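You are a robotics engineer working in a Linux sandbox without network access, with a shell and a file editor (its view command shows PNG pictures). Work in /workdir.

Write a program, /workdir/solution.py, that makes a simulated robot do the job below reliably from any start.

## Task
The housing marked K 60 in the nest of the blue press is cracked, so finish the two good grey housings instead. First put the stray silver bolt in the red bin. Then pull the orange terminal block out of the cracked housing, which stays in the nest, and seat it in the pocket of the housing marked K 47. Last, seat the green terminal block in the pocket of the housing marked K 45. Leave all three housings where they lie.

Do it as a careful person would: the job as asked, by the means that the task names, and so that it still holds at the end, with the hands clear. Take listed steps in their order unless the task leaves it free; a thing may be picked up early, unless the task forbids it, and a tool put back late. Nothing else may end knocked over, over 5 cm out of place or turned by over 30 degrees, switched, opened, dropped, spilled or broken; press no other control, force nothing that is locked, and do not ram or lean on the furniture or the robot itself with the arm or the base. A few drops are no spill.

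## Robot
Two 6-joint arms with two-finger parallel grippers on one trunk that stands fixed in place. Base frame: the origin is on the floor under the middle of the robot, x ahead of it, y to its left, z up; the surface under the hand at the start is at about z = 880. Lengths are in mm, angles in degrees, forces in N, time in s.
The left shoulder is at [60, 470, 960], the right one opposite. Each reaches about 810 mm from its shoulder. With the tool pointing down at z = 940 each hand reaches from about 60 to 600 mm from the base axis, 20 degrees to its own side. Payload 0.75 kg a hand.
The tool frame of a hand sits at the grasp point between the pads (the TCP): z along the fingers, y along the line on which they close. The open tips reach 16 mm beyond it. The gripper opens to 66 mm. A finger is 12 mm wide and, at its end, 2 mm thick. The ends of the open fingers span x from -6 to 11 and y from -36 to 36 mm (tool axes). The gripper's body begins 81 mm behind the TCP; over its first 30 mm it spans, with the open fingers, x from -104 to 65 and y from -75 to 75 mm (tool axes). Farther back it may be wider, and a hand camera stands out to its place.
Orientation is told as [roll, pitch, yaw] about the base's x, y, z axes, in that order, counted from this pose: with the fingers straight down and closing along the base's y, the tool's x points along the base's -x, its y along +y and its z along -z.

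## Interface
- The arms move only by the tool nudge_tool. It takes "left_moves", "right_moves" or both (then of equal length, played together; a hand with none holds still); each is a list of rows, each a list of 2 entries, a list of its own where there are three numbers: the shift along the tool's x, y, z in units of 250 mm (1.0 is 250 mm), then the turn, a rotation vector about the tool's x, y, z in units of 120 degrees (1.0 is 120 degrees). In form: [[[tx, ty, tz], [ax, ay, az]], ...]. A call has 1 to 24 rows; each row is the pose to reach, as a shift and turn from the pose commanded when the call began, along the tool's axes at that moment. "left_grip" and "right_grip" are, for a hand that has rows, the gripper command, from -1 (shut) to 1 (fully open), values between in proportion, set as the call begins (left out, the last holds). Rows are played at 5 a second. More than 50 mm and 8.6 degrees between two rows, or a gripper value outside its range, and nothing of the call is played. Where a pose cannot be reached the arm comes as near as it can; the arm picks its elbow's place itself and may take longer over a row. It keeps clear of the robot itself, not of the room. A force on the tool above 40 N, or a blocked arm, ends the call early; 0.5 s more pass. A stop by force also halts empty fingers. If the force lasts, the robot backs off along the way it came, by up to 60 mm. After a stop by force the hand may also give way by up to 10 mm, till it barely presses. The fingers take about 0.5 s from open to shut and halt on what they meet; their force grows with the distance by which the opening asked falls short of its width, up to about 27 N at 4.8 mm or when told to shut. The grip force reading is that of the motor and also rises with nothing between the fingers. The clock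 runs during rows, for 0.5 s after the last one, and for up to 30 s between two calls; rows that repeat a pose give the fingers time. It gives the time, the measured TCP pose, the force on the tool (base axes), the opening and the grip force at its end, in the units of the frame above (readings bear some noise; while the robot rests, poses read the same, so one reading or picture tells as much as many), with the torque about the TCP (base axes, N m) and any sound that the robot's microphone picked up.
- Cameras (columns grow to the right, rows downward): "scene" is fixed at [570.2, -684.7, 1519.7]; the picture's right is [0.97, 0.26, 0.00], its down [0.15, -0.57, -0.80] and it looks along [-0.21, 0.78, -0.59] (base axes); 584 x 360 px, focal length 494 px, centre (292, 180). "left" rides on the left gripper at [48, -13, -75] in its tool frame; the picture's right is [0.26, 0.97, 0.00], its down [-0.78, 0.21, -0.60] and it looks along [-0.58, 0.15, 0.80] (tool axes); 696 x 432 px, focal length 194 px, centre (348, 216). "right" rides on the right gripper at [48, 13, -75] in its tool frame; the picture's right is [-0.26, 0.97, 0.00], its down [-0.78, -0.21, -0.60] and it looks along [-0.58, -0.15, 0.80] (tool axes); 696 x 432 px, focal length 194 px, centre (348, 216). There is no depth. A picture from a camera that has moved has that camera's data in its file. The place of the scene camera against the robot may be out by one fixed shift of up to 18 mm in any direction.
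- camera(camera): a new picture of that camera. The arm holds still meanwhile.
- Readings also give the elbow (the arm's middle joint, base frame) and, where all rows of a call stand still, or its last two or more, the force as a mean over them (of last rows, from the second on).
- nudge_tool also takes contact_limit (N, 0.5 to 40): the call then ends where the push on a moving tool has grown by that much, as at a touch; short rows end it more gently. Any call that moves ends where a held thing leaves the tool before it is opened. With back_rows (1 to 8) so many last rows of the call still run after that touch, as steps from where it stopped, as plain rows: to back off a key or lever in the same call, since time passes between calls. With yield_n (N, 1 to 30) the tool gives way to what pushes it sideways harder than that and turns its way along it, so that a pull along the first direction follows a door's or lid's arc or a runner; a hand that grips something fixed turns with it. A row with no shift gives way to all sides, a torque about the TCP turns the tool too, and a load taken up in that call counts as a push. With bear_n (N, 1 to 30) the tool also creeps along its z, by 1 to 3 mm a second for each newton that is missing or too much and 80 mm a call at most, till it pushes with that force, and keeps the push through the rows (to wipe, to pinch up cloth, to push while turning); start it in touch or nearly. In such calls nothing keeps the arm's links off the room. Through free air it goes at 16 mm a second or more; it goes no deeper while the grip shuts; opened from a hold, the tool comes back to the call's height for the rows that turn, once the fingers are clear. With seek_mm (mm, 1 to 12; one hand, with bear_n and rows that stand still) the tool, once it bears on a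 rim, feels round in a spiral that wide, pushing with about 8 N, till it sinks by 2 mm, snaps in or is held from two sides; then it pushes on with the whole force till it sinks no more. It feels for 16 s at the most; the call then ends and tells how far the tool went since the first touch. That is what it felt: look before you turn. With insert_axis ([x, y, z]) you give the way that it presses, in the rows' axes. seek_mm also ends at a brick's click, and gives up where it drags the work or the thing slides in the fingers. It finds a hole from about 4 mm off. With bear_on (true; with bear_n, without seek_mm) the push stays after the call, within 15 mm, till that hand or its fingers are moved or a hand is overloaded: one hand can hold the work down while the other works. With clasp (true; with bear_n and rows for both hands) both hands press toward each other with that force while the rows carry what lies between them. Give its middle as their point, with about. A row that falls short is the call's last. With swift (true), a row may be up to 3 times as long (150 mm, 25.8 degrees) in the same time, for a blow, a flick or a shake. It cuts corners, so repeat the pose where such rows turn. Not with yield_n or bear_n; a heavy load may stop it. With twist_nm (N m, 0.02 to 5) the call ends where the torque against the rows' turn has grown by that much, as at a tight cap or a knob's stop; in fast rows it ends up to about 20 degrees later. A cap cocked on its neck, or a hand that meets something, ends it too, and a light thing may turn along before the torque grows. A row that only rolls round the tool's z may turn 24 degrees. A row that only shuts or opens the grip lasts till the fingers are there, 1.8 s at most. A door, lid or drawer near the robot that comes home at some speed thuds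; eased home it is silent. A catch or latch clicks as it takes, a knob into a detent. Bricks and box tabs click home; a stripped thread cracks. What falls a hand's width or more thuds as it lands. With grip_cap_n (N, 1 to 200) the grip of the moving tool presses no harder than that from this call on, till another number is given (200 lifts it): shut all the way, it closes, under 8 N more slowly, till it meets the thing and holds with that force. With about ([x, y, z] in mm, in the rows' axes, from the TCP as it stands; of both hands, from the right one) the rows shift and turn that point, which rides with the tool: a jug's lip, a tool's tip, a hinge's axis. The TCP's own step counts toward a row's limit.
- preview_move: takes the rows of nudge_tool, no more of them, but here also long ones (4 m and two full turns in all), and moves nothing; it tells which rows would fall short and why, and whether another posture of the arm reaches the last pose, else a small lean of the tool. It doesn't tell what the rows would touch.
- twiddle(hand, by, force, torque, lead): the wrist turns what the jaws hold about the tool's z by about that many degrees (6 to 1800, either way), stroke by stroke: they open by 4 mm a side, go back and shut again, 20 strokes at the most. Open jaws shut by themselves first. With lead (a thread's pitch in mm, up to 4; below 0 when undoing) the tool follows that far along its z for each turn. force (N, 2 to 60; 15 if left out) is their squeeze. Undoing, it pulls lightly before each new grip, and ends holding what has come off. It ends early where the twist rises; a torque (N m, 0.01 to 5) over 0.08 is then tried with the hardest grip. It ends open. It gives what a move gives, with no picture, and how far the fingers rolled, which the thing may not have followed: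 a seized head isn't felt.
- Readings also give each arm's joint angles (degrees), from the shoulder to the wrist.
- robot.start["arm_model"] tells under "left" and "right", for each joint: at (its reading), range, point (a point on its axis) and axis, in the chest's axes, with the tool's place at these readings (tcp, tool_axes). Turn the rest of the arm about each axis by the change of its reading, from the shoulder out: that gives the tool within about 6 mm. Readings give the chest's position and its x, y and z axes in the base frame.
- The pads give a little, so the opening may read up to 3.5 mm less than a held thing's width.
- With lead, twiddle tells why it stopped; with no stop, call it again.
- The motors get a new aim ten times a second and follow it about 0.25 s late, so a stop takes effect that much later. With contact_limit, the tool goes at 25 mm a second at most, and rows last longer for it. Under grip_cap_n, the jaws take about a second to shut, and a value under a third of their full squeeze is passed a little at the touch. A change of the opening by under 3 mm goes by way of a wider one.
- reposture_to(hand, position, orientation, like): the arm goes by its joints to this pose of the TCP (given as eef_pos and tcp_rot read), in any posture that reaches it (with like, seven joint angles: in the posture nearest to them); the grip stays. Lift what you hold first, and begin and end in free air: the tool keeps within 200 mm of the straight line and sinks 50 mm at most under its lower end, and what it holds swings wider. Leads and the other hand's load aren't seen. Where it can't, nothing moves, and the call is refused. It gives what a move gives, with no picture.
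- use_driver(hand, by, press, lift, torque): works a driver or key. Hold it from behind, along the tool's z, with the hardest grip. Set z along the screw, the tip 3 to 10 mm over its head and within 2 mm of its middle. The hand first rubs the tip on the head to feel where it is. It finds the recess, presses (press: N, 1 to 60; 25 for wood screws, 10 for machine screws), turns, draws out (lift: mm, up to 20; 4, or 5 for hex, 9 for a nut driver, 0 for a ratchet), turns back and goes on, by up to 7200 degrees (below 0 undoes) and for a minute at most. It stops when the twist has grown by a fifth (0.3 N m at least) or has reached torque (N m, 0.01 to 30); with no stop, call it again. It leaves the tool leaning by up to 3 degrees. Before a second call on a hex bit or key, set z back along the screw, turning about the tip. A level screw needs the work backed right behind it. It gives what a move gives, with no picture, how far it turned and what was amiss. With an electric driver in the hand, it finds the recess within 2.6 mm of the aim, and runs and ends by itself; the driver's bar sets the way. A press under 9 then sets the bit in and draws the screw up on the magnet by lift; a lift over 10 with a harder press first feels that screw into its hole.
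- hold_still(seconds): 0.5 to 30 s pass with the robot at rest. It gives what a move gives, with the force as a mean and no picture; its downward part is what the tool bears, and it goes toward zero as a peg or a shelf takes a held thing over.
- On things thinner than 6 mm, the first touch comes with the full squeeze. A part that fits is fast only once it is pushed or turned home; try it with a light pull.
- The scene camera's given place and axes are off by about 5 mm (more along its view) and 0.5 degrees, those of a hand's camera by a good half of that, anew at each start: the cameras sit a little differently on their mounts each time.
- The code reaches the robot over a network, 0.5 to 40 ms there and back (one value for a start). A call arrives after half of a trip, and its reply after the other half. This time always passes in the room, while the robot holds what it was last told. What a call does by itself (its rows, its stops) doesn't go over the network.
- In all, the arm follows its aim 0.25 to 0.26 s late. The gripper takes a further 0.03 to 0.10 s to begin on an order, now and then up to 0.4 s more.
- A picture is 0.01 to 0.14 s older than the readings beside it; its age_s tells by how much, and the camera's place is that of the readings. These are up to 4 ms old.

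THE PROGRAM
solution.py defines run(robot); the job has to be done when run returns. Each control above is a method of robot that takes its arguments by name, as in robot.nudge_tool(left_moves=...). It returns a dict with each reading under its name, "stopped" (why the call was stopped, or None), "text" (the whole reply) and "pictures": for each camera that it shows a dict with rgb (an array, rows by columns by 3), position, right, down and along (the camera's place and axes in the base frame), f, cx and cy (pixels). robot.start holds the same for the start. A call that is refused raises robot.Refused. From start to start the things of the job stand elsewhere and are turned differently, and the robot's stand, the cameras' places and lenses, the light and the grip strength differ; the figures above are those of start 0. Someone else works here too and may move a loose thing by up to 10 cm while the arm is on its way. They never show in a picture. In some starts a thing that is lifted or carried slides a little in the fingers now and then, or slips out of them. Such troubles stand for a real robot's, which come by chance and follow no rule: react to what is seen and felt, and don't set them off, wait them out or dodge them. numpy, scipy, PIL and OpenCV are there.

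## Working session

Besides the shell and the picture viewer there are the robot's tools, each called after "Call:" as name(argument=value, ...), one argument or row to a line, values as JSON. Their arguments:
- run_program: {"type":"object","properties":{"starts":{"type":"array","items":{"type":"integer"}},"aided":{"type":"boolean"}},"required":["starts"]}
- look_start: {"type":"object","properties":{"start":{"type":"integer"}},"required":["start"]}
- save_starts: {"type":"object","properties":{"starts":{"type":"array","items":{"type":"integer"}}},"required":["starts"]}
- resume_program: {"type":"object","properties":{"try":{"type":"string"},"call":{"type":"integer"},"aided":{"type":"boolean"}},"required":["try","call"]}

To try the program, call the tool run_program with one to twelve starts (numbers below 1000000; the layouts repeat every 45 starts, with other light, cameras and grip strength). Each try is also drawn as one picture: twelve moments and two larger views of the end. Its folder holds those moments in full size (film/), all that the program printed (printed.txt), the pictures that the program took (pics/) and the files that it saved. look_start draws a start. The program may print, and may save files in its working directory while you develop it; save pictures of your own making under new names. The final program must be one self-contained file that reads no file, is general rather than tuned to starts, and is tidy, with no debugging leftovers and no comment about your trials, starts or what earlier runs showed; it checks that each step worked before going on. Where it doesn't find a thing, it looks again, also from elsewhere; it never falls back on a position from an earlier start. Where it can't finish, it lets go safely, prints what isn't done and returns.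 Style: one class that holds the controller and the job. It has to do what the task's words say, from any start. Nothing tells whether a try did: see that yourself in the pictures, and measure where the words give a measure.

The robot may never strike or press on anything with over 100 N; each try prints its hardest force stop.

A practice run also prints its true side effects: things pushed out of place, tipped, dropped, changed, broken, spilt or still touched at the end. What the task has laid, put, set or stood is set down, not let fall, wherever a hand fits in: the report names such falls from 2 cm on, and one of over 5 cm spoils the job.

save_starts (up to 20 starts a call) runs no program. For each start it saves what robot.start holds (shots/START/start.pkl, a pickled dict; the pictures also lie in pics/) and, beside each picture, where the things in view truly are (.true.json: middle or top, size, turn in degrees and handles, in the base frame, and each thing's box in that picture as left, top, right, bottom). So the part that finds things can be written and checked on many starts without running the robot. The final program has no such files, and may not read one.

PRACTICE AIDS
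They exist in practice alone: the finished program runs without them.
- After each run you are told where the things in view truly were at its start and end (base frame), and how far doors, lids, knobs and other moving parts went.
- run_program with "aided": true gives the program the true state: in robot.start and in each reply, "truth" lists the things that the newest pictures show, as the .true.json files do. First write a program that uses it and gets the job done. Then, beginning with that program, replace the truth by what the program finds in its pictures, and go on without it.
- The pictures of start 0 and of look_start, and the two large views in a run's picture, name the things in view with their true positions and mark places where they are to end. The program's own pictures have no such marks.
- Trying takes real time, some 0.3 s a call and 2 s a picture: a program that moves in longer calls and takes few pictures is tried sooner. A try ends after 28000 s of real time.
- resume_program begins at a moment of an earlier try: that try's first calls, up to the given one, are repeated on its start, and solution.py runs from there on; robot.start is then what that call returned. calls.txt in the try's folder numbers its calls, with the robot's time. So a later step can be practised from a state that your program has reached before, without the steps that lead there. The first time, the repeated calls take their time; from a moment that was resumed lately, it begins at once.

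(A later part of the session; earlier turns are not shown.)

Call:
run_program(
  starts=[13503,23270,33037,42804,52570,62339,72105,81871,91637,101404,111170,120937],
)

```text
start 13503: the program ran to its end; ended at 204 s after 141 calls; force stops 0; side effects: none; picture: runs/040_start13503/film.png
truly, at the start (base frame, mm): bolt middle [424.0, -160.0, 899.0], turned -118.0 degrees; red reject bin middle [341.0, -28.0, 920.0], turned 90.0 degrees; terminal block middle [658.0, -28.0, 931.0], turned -90.0 degrees; K 47 pocket top [418.0, -209.0, 888.0], turned -90.0 degrees; terminal block middle [566.0, 210.0, 893.0], turned -87.0 degrees; K 45 pocket top [377.0, 200.0, 888.0], turned 131.0 degrees; switch housing middle [354.0, 209.0, 892.0], turned 131.0 degrees; switch housing middle [430.0, -231.0, 892.0], turned -90.0 degrees; press lever middle [679.0, -32.0, 1196.0], turned to -0.0 degrees (shut 0.0, open 70.0); press ram middle [684.0, -77.0, 1074.0], slid to -0.0 (shut -1.0, open 52.0)
truly, at the end (base frame, mm): bolt middle [341.0, -32.0, 892.0], turned -117.0 degrees; red reject bin middle [341.0, -28.0, 920.0], turned 90.0 degrees; terminal block middle [420.0, -209.0, 901.0], turned -91.0 degrees; K 47 pocket top [419.0, -209.0, 888.0], turned -90.0 degrees; terminal block middle [377.0, 201.0, 901.0], turned 131.0 degrees; K 45 pocket top [376.0, 201.0, 888.0], turned 131.0 degrees; test fixture clamp middle [638.0, -513.0, 1064.0], turned to 0.0 degrees (shut 90.0, open 0.0); switch housing middle [353.0, 210.0, 892.0], turned 131.0 degrees; switch housing middle [431.0, -231.0, 892.0], turned -90.0 degrees; test fixture tilting table middle [693.0, -487.0, 1010.0], turned to 0.0 degrees (shut 0.0, open 65.0)
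truly, parts that move: press lever turns from 0 (shut) to 70 (open) degrees: -0 at the start, -0 to -0 on the way, -0 at the end; press ram slides from -1 (shut) to 52 (open) mm: -0 at the start, -0 to -0 on the way, -0 at the end; test fixture tilting table turns from 0 (shut) to 65 (open) degrees: 0 at the start, 0 to 0 on the way, 0 at the end; marking die slides from 0 (shut) to 11 (open) mm: -0 at the start, -0 to -0 on the way, -0 at the end; test fixture clamp spindle slides from 0 (shut) to 8 (open) mm: 0 at the start, 0 to 0 on the way, 0 at the end; test fixture clamp turns from 90 (shut) to 0 (open) degrees: 0 at the start, 0 to 0 on the way, 0 at the end
The job is done.

start 23270: the program ran to its end; ended at 196 s after 144 calls; force stops 0; side effects: none; picture: runs/040_start23270/film.png
truly, at the start (base frame, mm): bolt middle [424.0, -260.0, 899.0], turned -118.0 degrees; red reject bin middle [288.0, -84.0, 920.0], turned 90.0 degrees; terminal block middle [658.0, -128.0, 931.0], turned -90.0 degrees; K 47 pocket top [418.0, -309.0, 888.0], turned -90.0 degrees; terminal block middle [532.0, 0.0, 893.0], turned -26.0 degrees; K 45 pocket top [348.0, 114.0, 888.0], turned -174.0 degrees; switch housing middle [430.0, -331.0, 892.0], turned -90.0 degrees; press lever middle [679.0, -132.0, 1196.0], turned to -0.0 degrees (shut 0.0, open 70.0); press ram middle [684.0, -177.0, 1074.0], slid to -0.0 (shut -1.0, open 52.0)
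truly, at the end (base frame, mm): bolt middle [282.0, -97.0, 892.0], turned -116.0 degrees; red reject bin middle [288.0, -84.0, 920.0], turned 90.0 degrees; terminal block middle [419.0, -312.0, 901.0], turned -89.0 degrees; K 47 pocket top [419.0, -313.0, 888.0], turned -89.0 degrees; terminal block middle [349.0, 119.0, 901.0], turned -173.0 degrees; K 45 pocket top [348.0, 118.0, 888.0], turned -173.0 degrees; switch housing middle [431.0, -335.0, 892.0], turned -89.0 degrees; test fixture clamp middle [638.0, -613.0, 1064.0], turned to 0.0 degrees (shut 90.0, open 0.0); test fixture tilting table middle [693.0, -587.0, 1010.0], turned to 0.0 degrees (shut 0.0, open 65.0); switch housing middle [327.0, 103.0, 892.0], turned -173.0 degrees
truly, parts that move: press lever turns from 0 (shut) to 70 (open) degrees: -0 at the start, -0 to -0 on the way, -0 at the end; press ram slides from -1 (shut) to 52 (open) mm: -0 at the start, -0 to -0 on the way, -0 at the end; test fixture tilting table turns from 0 (shut) to 65 (open) degrees: 0 at the start, 0 to 0 on the way, 0 at the end; marking die slides from 0 (shut) to 11 (open) mm: -0 at the start, -0 to -0 on the way, -0 at the end; test fixture clamp turns from 90 (shut) to 0 (open) degrees: 0 at the start, 0 to 0 on the way, 0 at the end; test fixture clamp pad slides from 0 (shut) to 3 (open) mm: -0 at the start, -0 to -0 on the way, -0 at the end
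The job is done.

start 33037: the program ran to its end; ended at 251 s after 176 calls; force stops 0; side effects: none; picture: runs/040_start33037/film.png
truly, at the start (base frame, mm): bolt middle [424.0, -210.0, 899.0], turned -118.0 degrees; red reject bin middle [382.0, -51.0, 920.0], turned 17.0 degrees; terminal block middle [658.0, -78.0, 931.0], turned -90.0 degrees; K 47 pocket top [418.0, -259.0, 888.0], turned -90.0 degrees; terminal block middle [532.0, 263.0, 893.0], turned -34.0 degrees; K 45 pocket top [423.0, 143.0, 888.0], turned 45.0 degrees; switch housing middle [430.0, -281.0, 892.0], turned -90.0 degrees; switch housing middle [430.0, 167.0, 892.0], turned 45.0 degrees; press lever middle [679.0, -82.0, 1196.0], turned to -0.0 degrees (shut 0.0, open 70.0); press ram middle [684.0, -127.0, 1074.0], slid to -0.0 (shut -1.0, open 52.0); marking die middle [684.0, -127.0, 987.0], slid to -0.0 (shut 0.0, open 11.0); cracked housing middle [670.0, -100.0, 922.0], turned -90.0 degrees
truly, at the end (base frame, mm): bolt middle [382.0, -38.0, 892.0], turned 111.0 degrees; red reject bin middle [382.0, -51.0, 920.0], turned 17.0 degrees; terminal block middle [420.0, -259.0, 901.0], turned -90.0 degrees; K 47 pocket top [419.0, -259.0, 888.0], turned -90.0 degrees; terminal block middle [422.0, 144.0, 901.0], turned 44.0 degrees; K 45 pocket top [422.0, 144.0, 888.0], turned 44.0 degrees; switch housing middle [431.0, -281.0, 892.0], turned -90.0 degrees; test fixture clamp middle [638.0, -563.0, 1064.0], turned to 0.0 degrees (shut 90.0, open 0.0); switch housing middle [429.0, 168.0, 892.0], turned 44.0 degrees; test fixture tilting table middle [693.0, -537.0, 1010.0], turned to 0.0 degrees (shut 0.0, open 65.0)
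truly, parts that move: press lever turns from 0 (shut) to 70 (open) degrees: -0 at the start, -0 to -0 on the way, -0 at the end; press ram slides from -1 (shut) to 52 (open) mm: -0 at the start, -0 to -0 on the way, -0 at the end; marking die slides from 0 (shut) to 11 (open) mm: -0 at the start, -0 to -0 on the way, -0 at the end; test fixture clamp turns from 90 (shut) to 0 (open) degrees: 0 at the start, 0 to 0 on the way, 0 at the end; test fixture tilting table turns from 0 (shut) to 65 (open) degrees: 0 at the start, 0 to 0 on the way, 0 at the end; test fixture clamp spindle slides from 0 (shut) to 8 (open) mm: 0 at the start, 0 to 0 on the way, 0 at the end
Setback: bolt: slipped out of the fingers
The job is done.

start 42804: the program ran to its end; ended at 228 s after 166 calls; force stops 0; side effects: none; picture: runs/040_start42804/film.png
truly, at the start (base frame, mm): bolt middle [424.0, -60.0, 899.0], turned -118.0 degrees; red reject bin middle [326.0, 73.0, 920.0], turned 154.0 degrees; terminal block middle [658.0, 72.0, 931.0], turned -90.0 degrees; K 47 pocket top [418.0, -109.0, 888.0], turned -90.0 degrees; terminal block middle [590.0, 278.0, 893.0], turned -107.0 degrees; K 45 pocket top [409.0, 246.0, 888.0], turned 90.0 degrees; switch housing middle [397.0, 268.0, 892.0], turned 90.0 degrees; switch housing middle [430.0, -131.0, 892.0], turned -90.0 degrees; press ram middle [684.0, 23.0, 1074.0], slid to -0.0 (shut -1.0, open 52.0); press lever middle [679.0, 68.0, 1196.0], turned to -0.0 degrees (shut 0.0, open 70.0)
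truly, at the end (base frame, mm): bolt middle [321.0, 69.0, 892.0], turned -143.0 degrees; red reject bin middle [326.0, 73.0, 920.0], turned 154.0 degrees; terminal block middle [418.0, -109.0, 901.0], turned -90.0 degrees; K 47 pocket top [419.0, -109.0, 888.0], turned -90.0 degrees; terminal block middle [409.0, 246.0, 901.0], turned 90.0 degrees; K 45 pocket top [409.0, 246.0, 888.0], turned 90.0 degrees; switch housing middle [397.0, 268.0, 892.0], turned 90.0 degrees; test fixture clamp middle [638.0, -413.0, 1064.0], turned to 0.0 degrees (shut 90.0, open 0.0); test fixture tilting table middle [693.0, -387.0, 1010.0], turned to 0.0 degrees (shut 0.0, open 65.0); switch housing middle [431.0, -131.0, 892.0], turned -90.0 degrees
truly, parts that move: press ram slides from -1 (shut) to 52 (open) mm: -0 at the start, -0 to -0 on the way, -0 at the end; press lever turns from 0 (shut) to 70 (open) degrees: -0 at the start, -0 to -0 on the way, -0 at the end; test fixture clamp turns from 90 (shut) to 0 (open) degrees: 0 at the start, 0 to 0 on the way, 0 at the end; test fixture tilting table turns from 0 (shut) to 65 (open) degrees: 0 at the start, 0 to 0 on the way, 0 at the end; marking die slides from 0 (shut) to 11 (open) mm: -0 at the start, -0 to -0 on the way, -0 at the end
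The job is done.

start 52570: the program ran to its end; ended at 255 s after 190 calls; force stops 0; side effects: none; picture: runs/040_start52570/film.png
truly, at the start (base frame, mm): bolt middle [424.0, -160.0, 899.0], turned -118.0 degrees; red reject bin middle [306.0, -37.0, 920.0], turned -168.0 degrees; terminal block middle [658.0, -28.0, 931.0], turned -90.0 degrees; K 47 pocket top [418.0, -209.0, 888.0], turned -90.0 degrees; terminal block middle [622.0, 104.0, 893.0], turned -96.0 degrees; K 45 pocket top [380.0, 237.0, 888.0], turned 48.0 degrees; switch housing middle [386.0, 261.0, 892.0], turned 48.0 degrees; switch housing middle [430.0, -231.0, 892.0], turned -90.0 degrees; press lever middle [679.0, -32.0, 1196.0], turned to -0.0 degrees (shut 0.0, open 70.0); press ram middle [684.0, -77.0, 1074.0], slid to -0.0 (shut -1.0, open 52.0)
truly, at the end (base frame, mm): bolt middle [358.0, -21.0, 892.0], turned -105.0 degrees; red reject bin middle [359.0, -16.0, 920.0], turned -169.0 degrees; terminal block middle [419.0, -208.0, 901.0], turned -90.0 degrees; K 47 pocket top [418.0, -209.0, 888.0], turned -90.0 degrees; terminal block middle [380.0, 238.0, 901.0], turned 47.0 degrees; K 45 pocket top [380.0, 238.0, 888.0], turned 47.0 degrees; switch housing middle [386.0, 262.0, 892.0], turned 47.0 degrees; test fixture clamp middle [638.0, -513.0, 1064.0], turned to 0.0 degrees (shut 90.0, open 0.0); switch housing middle [430.0, -231.0, 892.0], turned -90.0 degrees; test fixture tilting table middle [693.0, -487.0, 1010.0], turned to 0.0 degrees (shut 0.0, open 65.0)
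truly, parts that move: press lever turns from 0 (shut) to 70 (open) degrees: -0 at the start, -0 to -0 on the way, -0 at the end; press ram slides from -1 (shut) to 52 (open) mm: -0 at the start, -0 to -0 on the way, -0 at the end; test fixture tilting table turns from 0 (shut) to 65 (open) degrees: 0 at the start, 0 to 0 on the way, 0 at the end; marking die slides from 0 (shut) to 11 (open) mm: -0 at the start, -0 to -0 on the way, -0 at the end; test fixture clamp turns from 90 (shut) to 0 (open) degrees: 0 at the start, 0 to 0 on the way, 0 at the end
The job is done.

start 62339: the program ran to its end; ended at 342 s after 246 calls; force stops 0; side effects: none; picture: runs/040_start62339/film.png
truly, at the start (base frame, mm): bolt middle [424.0, -160.0, 899.0], turned -118.0 degrees; red reject bin middle [421.0, -18.0, 920.0], turned 1.0 degrees; terminal block middle [658.0, -28.0, 931.0], turned -90.0 degrees; K 47 pocket top [418.0, -209.0, 888.0], turned -90.0 degrees; terminal block middle [553.0, 76.0, 893.0], turned 118.0 degrees; K 45 pocket top [440.0, 277.0, 888.0], turned -8.0 degrees; switch housing middle [430.0, -231.0, 892.0], turned -90.0 degrees; switch housing middle [463.0, 286.0, 892.0], turned -8.0 degrees; press lever middle [679.0, -32.0, 1196.0], turned to -0.0 degrees (shut 0.0, open 70.0); press ram middle [684.0, -77.0, 1074.0], slid to -0.0 (shut -1.0, open 52.0); marking die middle [684.0, -77.0, 987.0], slid to -0.0 (shut 0.0, open 11.0)
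truly, at the end (base frame, mm): bolt middle [419.0, -23.0, 892.0], turned -115.0 degrees; red reject bin middle [420.0, -18.0, 920.0], turned 0.0 degrees; terminal block middle [418.0, -210.0, 901.0], turned -90.0 degrees; K 47 pocket top [418.0, -210.0, 888.0], turned -90.0 degrees; terminal block middle [440.0, 277.0, 901.0], turned -8.0 degrees; K 45 pocket top [440.0, 277.0, 888.0], turned -8.0 degrees; switch housing middle [463.0, 286.0, 892.0], turned -8.0 degrees; test fixture clamp middle [638.0, -513.0, 1064.0], turned to 0.0 degrees (shut 90.0, open 0.0); switch housing middle [430.0, -232.0, 892.0], turned -90.0 degrees; test fixture tilting table middle [693.0, -487.0, 1010.0], turned to 0.0 degrees (shut 0.0, open 65.0)
truly, parts that move: press lever turns from 0 (shut) to 70 (open) degrees: -0 at the start, -0 to -0 on the way, -0 at the end; press ram slides from -1 (shut) to 52 (open) mm: -0 at the start, -0 to -0 on the way, -0 at the end; marking die slides from 0 (shut) to 11 (open) mm: -0 at the start, -0 to -0 on the way, -0 at the end; test fixture tilting table turns from 0 (shut) to 65 (open) degrees: 0 at the start, 0 to 0 on the way, 0 at the end; test fixture clamp spindle slides from 0 (shut) to 8 (open) mm: 0 at the start, 0 to 0 on the way, 0 at the end; test fixture clamp turns from 90 (shut) to 0 (open) degrees: 0 at the start, 0 to 0 on the way, 0 at the end; test fixture clamp pad slides from 0 (shut) to 3 (open) mm: -0 at the start, -0 to -0 on the way, -0 at the end
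Setback: green: not where it was
The job is done.

start 72105: the program ran to its end; ended at 276 s after 208 calls; force stops 0; side effects: none; picture: runs/040_start72105/film.png
truly, at the start (base frame, mm): bolt middle [424.0, -260.0, 899.0], turned -118.0 degrees; red reject bin middle [407.0, -115.0, 920.0], turned 30.0 degrees; terminal block middle [658.0, -128.0, 931.0], turned -90.0 degrees; K 47 pocket top [418.0, -309.0, 888.0], turned -90.0 degrees; terminal block middle [574.0, -37.0, 893.0], turned 24.0 degrees; K 45 pocket top [468.0, 165.0, 888.0], turned -20.0 degrees; switch housing middle [430.0, -331.0, 892.0], turned -90.0 degrees; press lever middle [679.0, -132.0, 1196.0], turned to -0.0 degrees (shut 0.0, open 70.0); press ram middle [684.0, -177.0, 1074.0], slid to -0.0 (shut -1.0, open 52.0); switch housing middle [493.0, 169.0, 892.0], turned -20.0 degrees
truly, at the end (base frame, mm): bolt middle [408.0, -126.0, 892.0], turned -87.0 degrees; red reject bin middle [406.0, -115.0, 920.0], turned 30.0 degrees; terminal block middle [420.0, -309.0, 901.0], turned -90.0 degrees; K 47 pocket top [419.0, -309.0, 888.0], turned -90.0 degrees; terminal block middle [469.0, 165.0, 901.0], turned -20.0 degrees; K 45 pocket top [468.0, 165.0, 888.0], turned -20.0 degrees; switch housing middle [431.0, -331.0, 892.0], turned -90.0 degrees; test fixture clamp middle [638.0, -613.0, 1064.0], turned to 0.0 degrees (shut 90.0, open 0.0); test fixture tilting table middle [693.0, -587.0, 1010.0], turned to 0.0 degrees (shut 0.0, open 65.0); switch housing middle [493.0, 169.0, 892.0], turned -20.0 degrees
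truly, parts that move: press lever turns from 0 (shut) to 70 (open) degrees: -0 at the start, -0 to -0 on the way, -0 at the end; press ram slides from -1 (shut) to 52 (open) mm: -0 at the start, -0 to -0 on the way, -0 at the end; test fixture tilting table turns from 0 (shut) to 65 (open) degrees: 0 at the start, 0 to 0 on the way, 0 at the end; marking die slides from 0 (shut) to 11 (open) mm: -0 at the start, -0 to -0 on the way, -0 at the end; test fixture clamp spindle slides from 0 (shut) to 8 (open) mm: 0 at the start, 0 to 0 on the way, 0 at the end; test fixture clamp turns from 90 (shut) to 0 (open) degrees: 0 at the start, 0 to 0 on the way, 0 at the end
The job is done.

start 81871: the program ran to its end; ended at 333 s after 257 calls; force stops 0; side effects: none; picture: runs/040_start81871/film.png
truly, at the start (base frame, mm): bolt middle [424.0, -210.0, 899.0], turned -118.0 degrees; red reject bin middle [425.0, -70.0, 920.0], turned -89.0 degrees; terminal block middle [658.0, -78.0, 931.0], turned -90.0 degrees; K 47 pocket top [418.0, -259.0, 888.0], turned -90.0 degrees; terminal block middle [626.0, 109.0, 893.0], turned 87.0 degrees; K 45 pocket top [347.0, 156.0, 888.0], turned -151.0 degrees; switch housing middle [334.0, 135.0, 892.0], turned -151.0 degrees; switch housing middle [430.0, -281.0, 892.0], turned -90.0 degrees; press ram middle [684.0, -127.0, 1074.0], slid to -0.0 (shut -1.0, open 52.0); press lever middle [679.0, -82.0, 1196.0], turned to -0.0 degrees (shut 0.0, open 70.0); cracked housing middle [670.0, -100.0, 922.0], turned -90.0 degrees
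truly, at the end (base frame, mm): bolt middle [410.0, -93.0, 892.0], turned 153.0 degrees; red reject bin middle [426.0, -67.0, 920.0], turned -90.0 degrees; terminal block middle [417.0, -262.0, 901.0], turned -90.0 degrees; K 47 pocket top [417.0, -262.0, 888.0], turned -90.0 degrees; terminal block middle [346.0, 158.0, 901.0], turned -150.0 degrees; K 45 pocket top [347.0, 157.0, 888.0], turned -150.0 degrees; switch housing middle [429.0, -284.0, 892.0], turned -90.0 degrees; test fixture clamp middle [638.0, -563.0, 1064.0], turned to 0.0 degrees (shut 90.0, open 0.0); test fixture tilting table middle [693.0, -537.0, 1010.0], turned to 0.0 degrees (shut 0.0, open 65.0); switch housing middle [333.0, 136.0, 892.0], turned -150.0 degrees
truly, parts that move: press ram slides from -1 (shut) to 52 (open) mm: -0 at the start, -0 to -0 on the way, -0 at the end; press lever turns from 0 (shut) to 70 (open) degrees: -0 at the start, -0 to -0 on the way, -0 at the end; test fixture clamp turns from 90 (shut) to 0 (open) degrees: 0 at the start, 0 to 0 on the way, 0 at the end; test fixture tilting table turns from 0 (shut) to 65 (open) degrees: 0 at the start, 0 to 0 on the way, 0 at the end; marking die slides from 0 (shut) to 11 (open) mm: -0 at the start, -0 to -0 on the way, -0 at the end; test fixture clamp spindle slides from 0 (shut) to 8 (open) mm: 0 at the start, 0 to 0 on the way, 0 at the end; test fixture clamp pad slides from 0 (shut) to 3 (open) mm: -0 at the start, -0 to -0 on the way, -0 at the end
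Setback: bolt: slipped out of the fingers
Setback: bin: not where it was
The job is done.

start 91637: the program ran to its end; ended at 219 s after 156 calls; force stops 0; side effects: none; picture: runs/040_start91637/film.png
truly, at the start (base frame, mm): bolt middle [424.0, -160.0, 899.0], turned -118.0 degrees; red reject bin middle [387.0, -17.0, 920.0], turned -89.0 degrees; terminal block middle [658.0, -28.0, 931.0], turned -90.0 degrees; K 47 pocket top [418.0, -209.0, 888.0], turned -90.0 degrees; terminal block middle [527.0, 257.0, 893.0], turned 5.0 degrees; K 45 pocket top [343.0, 198.0, 888.0], turned -105.0 degrees; switch housing middle [349.0, 174.0, 892.0], turned -105.0 degrees; switch housing middle [430.0, -231.0, 892.0], turned -90.0 degrees; press lever middle [679.0, -32.0, 1196.0], turned to -0.0 degrees (shut 0.0, open 70.0); press ram middle [684.0, -77.0, 1074.0], slid to -0.0 (shut -1.0, open 52.0)
truly, at the end (base frame, mm): bolt middle [332.0, -35.0, 892.0], turned -115.0 degrees; red reject bin middle [337.0, -25.0, 920.0], turned -88.0 degrees; terminal block middle [418.0, -207.0, 901.0], turned -90.0 degrees; K 47 pocket top [419.0, -208.0, 888.0], turned -90.0 degrees; terminal block middle [344.0, 198.0, 901.0], turned -106.0 degrees; K 45 pocket top [343.0, 198.0, 888.0], turned -105.0 degrees; test fixture clamp middle [638.0, -513.0, 1064.0], turned to 0.0 degrees (shut 90.0, open 0.0); test fixture clamp spindle middle [638.0, -498.0, 1044.0], slid to 0.0 (shut 0.0, open 8.0); switch housing middle [431.0, -230.0, 892.0], turned -90.0 degrees; switch housing middle [349.0, 174.0, 892.0], turned -105.0 degrees; test fixture tilting table middle [693.0, -487.0, 1010.0], turned to 0.0 degrees (shut 0.0, open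 65.0)
truly, parts that move: press lever turns from 0 (shut) to 70 (open) degrees: -0 at the start, -0 to -0 on the way, -0 at the end; press ram slides from -1 (shut) to 52 (open) mm: -0 at the start, -0 to -0 on the way, -0 at the end; test fixture clamp turns from 90 (shut) to 0 (open) degrees: 0 at the start, 0 to 0 on the way, 0 at the end; test fixture tilting table turns from 0 (shut) to 65 (open) degrees: 0 at the start, 0 to 0 on the way, 0 at the end; marking die slides from 0 (shut) to 11 (open) mm: -0 at the start, -0 to -0 on the way, -0 at the end; test fixture clamp spindle slides from 0 (shut) to 8 (open) mm: 0 at the start, 0 to 0 on the way, 0 at the end
The job is done.

start 101404: the program ran to its end; ended at 229 s after 165 calls; force stops 0; side effects: none; picture: runs/040_start101404/film.png
truly, at the start (base frame, mm): bolt middle [424.0, -160.0, 899.0], turned -118.0 degrees; red reject bin middle [306.0, -22.0, 920.0], turned 90.0 degrees; terminal block middle [658.0, -28.0, 931.0], turned -90.0 degrees; K 47 pocket top [418.0, -209.0, 888.0], turned -90.0 degrees; terminal block middle [656.0, 175.0, 893.0], turned 84.0 degrees; K 45 pocket top [346.0, 259.0, 888.0], turned 21.0 degrees; switch housing middle [362.0, 278.0, 892.0], turned 21.0 degrees; switch housing middle [430.0, -231.0, 892.0], turned -90.0 degrees; press lever middle [679.0, -32.0, 1196.0], turned to -0.0 degrees (shut 0.0, open 70.0); press ram middle [684.0, -77.0, 1074.0], slid to -0.0 (shut -1.0, open 52.0)
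truly, at the end (base frame, mm): bolt middle [309.0, -43.0, 892.0], turned -87.0 degrees; red reject bin middle [306.0, -22.0, 920.0], turned 90.0 degrees; terminal block middle [417.0, -211.0, 901.0], turned -90.0 degrees; K 47 pocket top [418.0, -211.0, 888.0], turned -90.0 degrees; terminal block middle [350.0, 260.0, 901.0], turned 21.0 degrees; K 45 pocket top [351.0, 260.0, 888.0], turned 21.0 degrees; switch housing middle [368.0, 279.0, 892.0], turned 21.0 degrees; test fixture clamp middle [638.0, -513.0, 1064.0], turned to 0.0 degrees (shut 90.0, open 0.0); switch housing middle [430.0, -233.0, 892.0], turned -90.0 degrees; test fixture tilting table middle [693.0, -487.0, 1010.0], turned to 0.0 degrees (shut 0.0, open 65.0)
truly, parts that move: press lever turns from 0 (shut) to 70 (open) degrees: -0 at the start, -0 to -0 on the way, -0 at the end; press ram slides from -1 (shut) to 52 (open) mm: -0 at the start, -0 to -0 on the way, -0 at the end; test fixture tilting table turns from 0 (shut) to 65 (open) degrees: 0 at the start, 0 to 0 on the way, 0 at the end; marking die slides from 0 (shut) to 11 (open) mm: -0 at the start, -0 to -0 on the way, -0 at the end; test fixture clamp spindle slides from 0 (shut) to 8 (open) mm: 0 at the start, 0 to 0 on the way, 0 at the end; test fixture clamp turns from 90 (shut) to 0 (open) degrees: 0 at the start, 0 to 0 on the way, 0 at the end; test fixture clamp pad slides from 0 (shut) to 3 (open) mm: -0 at the start, -0 to -0 on the way, -0 at the end
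The job is done.

start 111170: the program ran to its end; ended at 223 s after 149 calls; force stops 0; side effects: none; picture: runs/040_start111170/film.png
truly, at the start (base frame, mm): bolt middle [424.0, -160.0, 899.0], turned -118.0 degrees; red reject bin middle [407.0, -11.0, 920.0], turned -7.0 degrees; terminal block middle [658.0, -28.0, 931.0], turned -90.0 degrees; K 47 pocket top [418.0, -209.0, 888.0], turned -90.0 degrees; terminal block middle [568.0, 196.0, 893.0], turned 100.0 degrees; K 45 pocket top [380.0, 207.0, 888.0], turned -68.0 degrees; switch housing middle [399.0, 191.0, 892.0], turned -68.0 degrees; switch housing middle [430.0, -231.0, 892.0], turned -90.0 degrees; press lever middle [679.0, -32.0, 1196.0], turned to -0.0 degrees (shut 0.0, open 70.0); press ram middle [684.0, -77.0, 1074.0], slid to -0.0 (shut -1.0, open 52.0); marking die middle [684.0, -77.0, 987.0], slid to -0.0 (shut 0.0, open 11.0)
truly, at the end (base frame, mm): bolt middle [404.0, -18.0, 892.0], turned -124.0 degrees; red reject bin middle [407.0, -11.0, 920.0], turned -7.0 degrees; terminal block middle [418.0, -207.0, 901.0], turned -90.0 degrees; K 47 pocket top [418.0, -208.0, 888.0], turned -90.0 degrees; terminal block middle [382.0, 206.0, 901.0], turned -69.0 degrees; K 45 pocket top [381.0, 205.0, 888.0], turned -69.0 degrees; test fixture clamp middle [638.0, -513.0, 1064.0], turned to 0.0 degrees (shut 90.0, open 0.0); switch housing middle [430.0, -230.0, 892.0], turned -90.0 degrees; switch housing middle [400.0, 189.0, 892.0], turned -69.0 degrees; test fixture tilting table middle [693.0, -487.0, 1010.0], turned to 0.0 degrees (shut 0.0, open 65.0)
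truly, parts that move: press lever turns from 0 (shut) to 70 (open) degrees: -0 at the start, -0 to -0 on the way, -0 at the end; press ram slides from -1 (shut) to 52 (open) mm: -0 at the start, -0 to -0 on the way, -0 at the end; marking die slides from 0 (shut) to 11 (open) mm: -0 at the start, -0 to -0 on the way, -0 at the end; test fixture tilting table turns from 0 (shut) to 65 (open) degrees: 0 at the start, 0 to 0 on the way, 0 at the end; test fixture clamp spindle slides from 0 (shut) to 8 (open) mm: 0 at the start, 0 to 0 on the way, 0 at the end; test fixture clamp turns from 90 (shut) to 0 (open) degrees: 0 at the start, 0 to 0 on the way, 0 at the end; test fixture clamp pad slides from 0 (shut) to 3 (open) mm: -0 at the start, -0 to -0 on the way, -0 at the end
The job is done.

start 120937: the program ran to its end; ended at 305 s after 212 calls; force stops 0; side effects: none; picture: runs/040_start120937/film.png
truly, at the start (base frame, mm): bolt middle [424.0, -210.0, 899.0], turned -118.0 degrees; red reject bin middle [412.0, -43.0, 920.0], turned -163.0 degrees; terminal block middle [658.0, -78.0, 931.0], turned -90.0 degrees; K 47 pocket top [418.0, -259.0, 888.0], turned -90.0 degrees; terminal block middle [563.0, 149.0, 893.0], turned -98.0 degrees; K 45 pocket top [420.0, 161.0, 888.0], turned 101.0 degrees; switch housing middle [404.0, 180.0, 892.0], turned 101.0 degrees; switch housing middle [430.0, -281.0, 892.0], turned -90.0 degrees; press lever middle [679.0, -82.0, 1196.0], turned to -0.0 degrees (shut 0.0, open 70.0); press ram middle [684.0, -127.0, 1074.0], slid to -0.0 (shut -1.0, open 52.0)
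truly, at the end (base frame, mm): bolt middle [414.0, -44.0, 892.0], turned 168.0 degrees; red reject bin middle [412.0, -43.0, 920.0], turned -163.0 degrees; terminal block middle [419.0, -260.0, 901.0], turned -89.0 degrees; K 47 pocket top [418.0, -260.0, 888.0], turned -90.0 degrees; terminal block middle [420.0, 161.0, 901.0], turned 102.0 degrees; K 45 pocket top [420.0, 161.0, 888.0], turned 101.0 degrees; switch housing middle [430.0, -282.0, 892.0], turned -90.0 degrees; test fixture clamp middle [638.0, -563.0, 1064.0], turned to 0.0 degrees (shut 90.0, open 0.0); switch housing middle [404.0, 180.0, 892.0], turned 101.0 degrees; test fixture tilting table middle [693.0, -537.0, 1010.0], turned to 0.0 degrees (shut 0.0, open 65.0)
truly, parts that move: press lever turns from 0 (shut) to 70 (open) degrees: -0 at the start, -0 to -0 on the way, -0 at the end; press ram slides from -1 (shut) to 52 (open) mm: -0 at the start, -0 to -0 on the way, -0 at the end; test fixture tilting table turns from 0 (shut) to 65 (open) degrees: 0 at the start, 0 to 0 on the way, 0 at the end; marking die slides from 0 (shut) to 11 (open) mm: -0 at the start, -0 to -0 on the way, -0 at the end; test fixture clamp spindle slides from 0 (shut) to 8 (open) mm: 0 at the start, 0 to 0 on the way, 0 at the end; test fixture clamp turns from 90 (shut) to 0 (open) degrees: 0 at the start, 0 to 0 on the way, 0 at the end; test fixture clamp pad slides from 0 (shut) to 3 (open) mm: -0 at the start, -0 to -0 on the way, -0 at the end
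Setback: bolt: slipped out of the fingers
Setback: K 47: block and pocket are not both in sight
Setback: K 47: block and pocket are not both in sight
Setback: K 47: block and pocket are not both in sight
The job is done.
```

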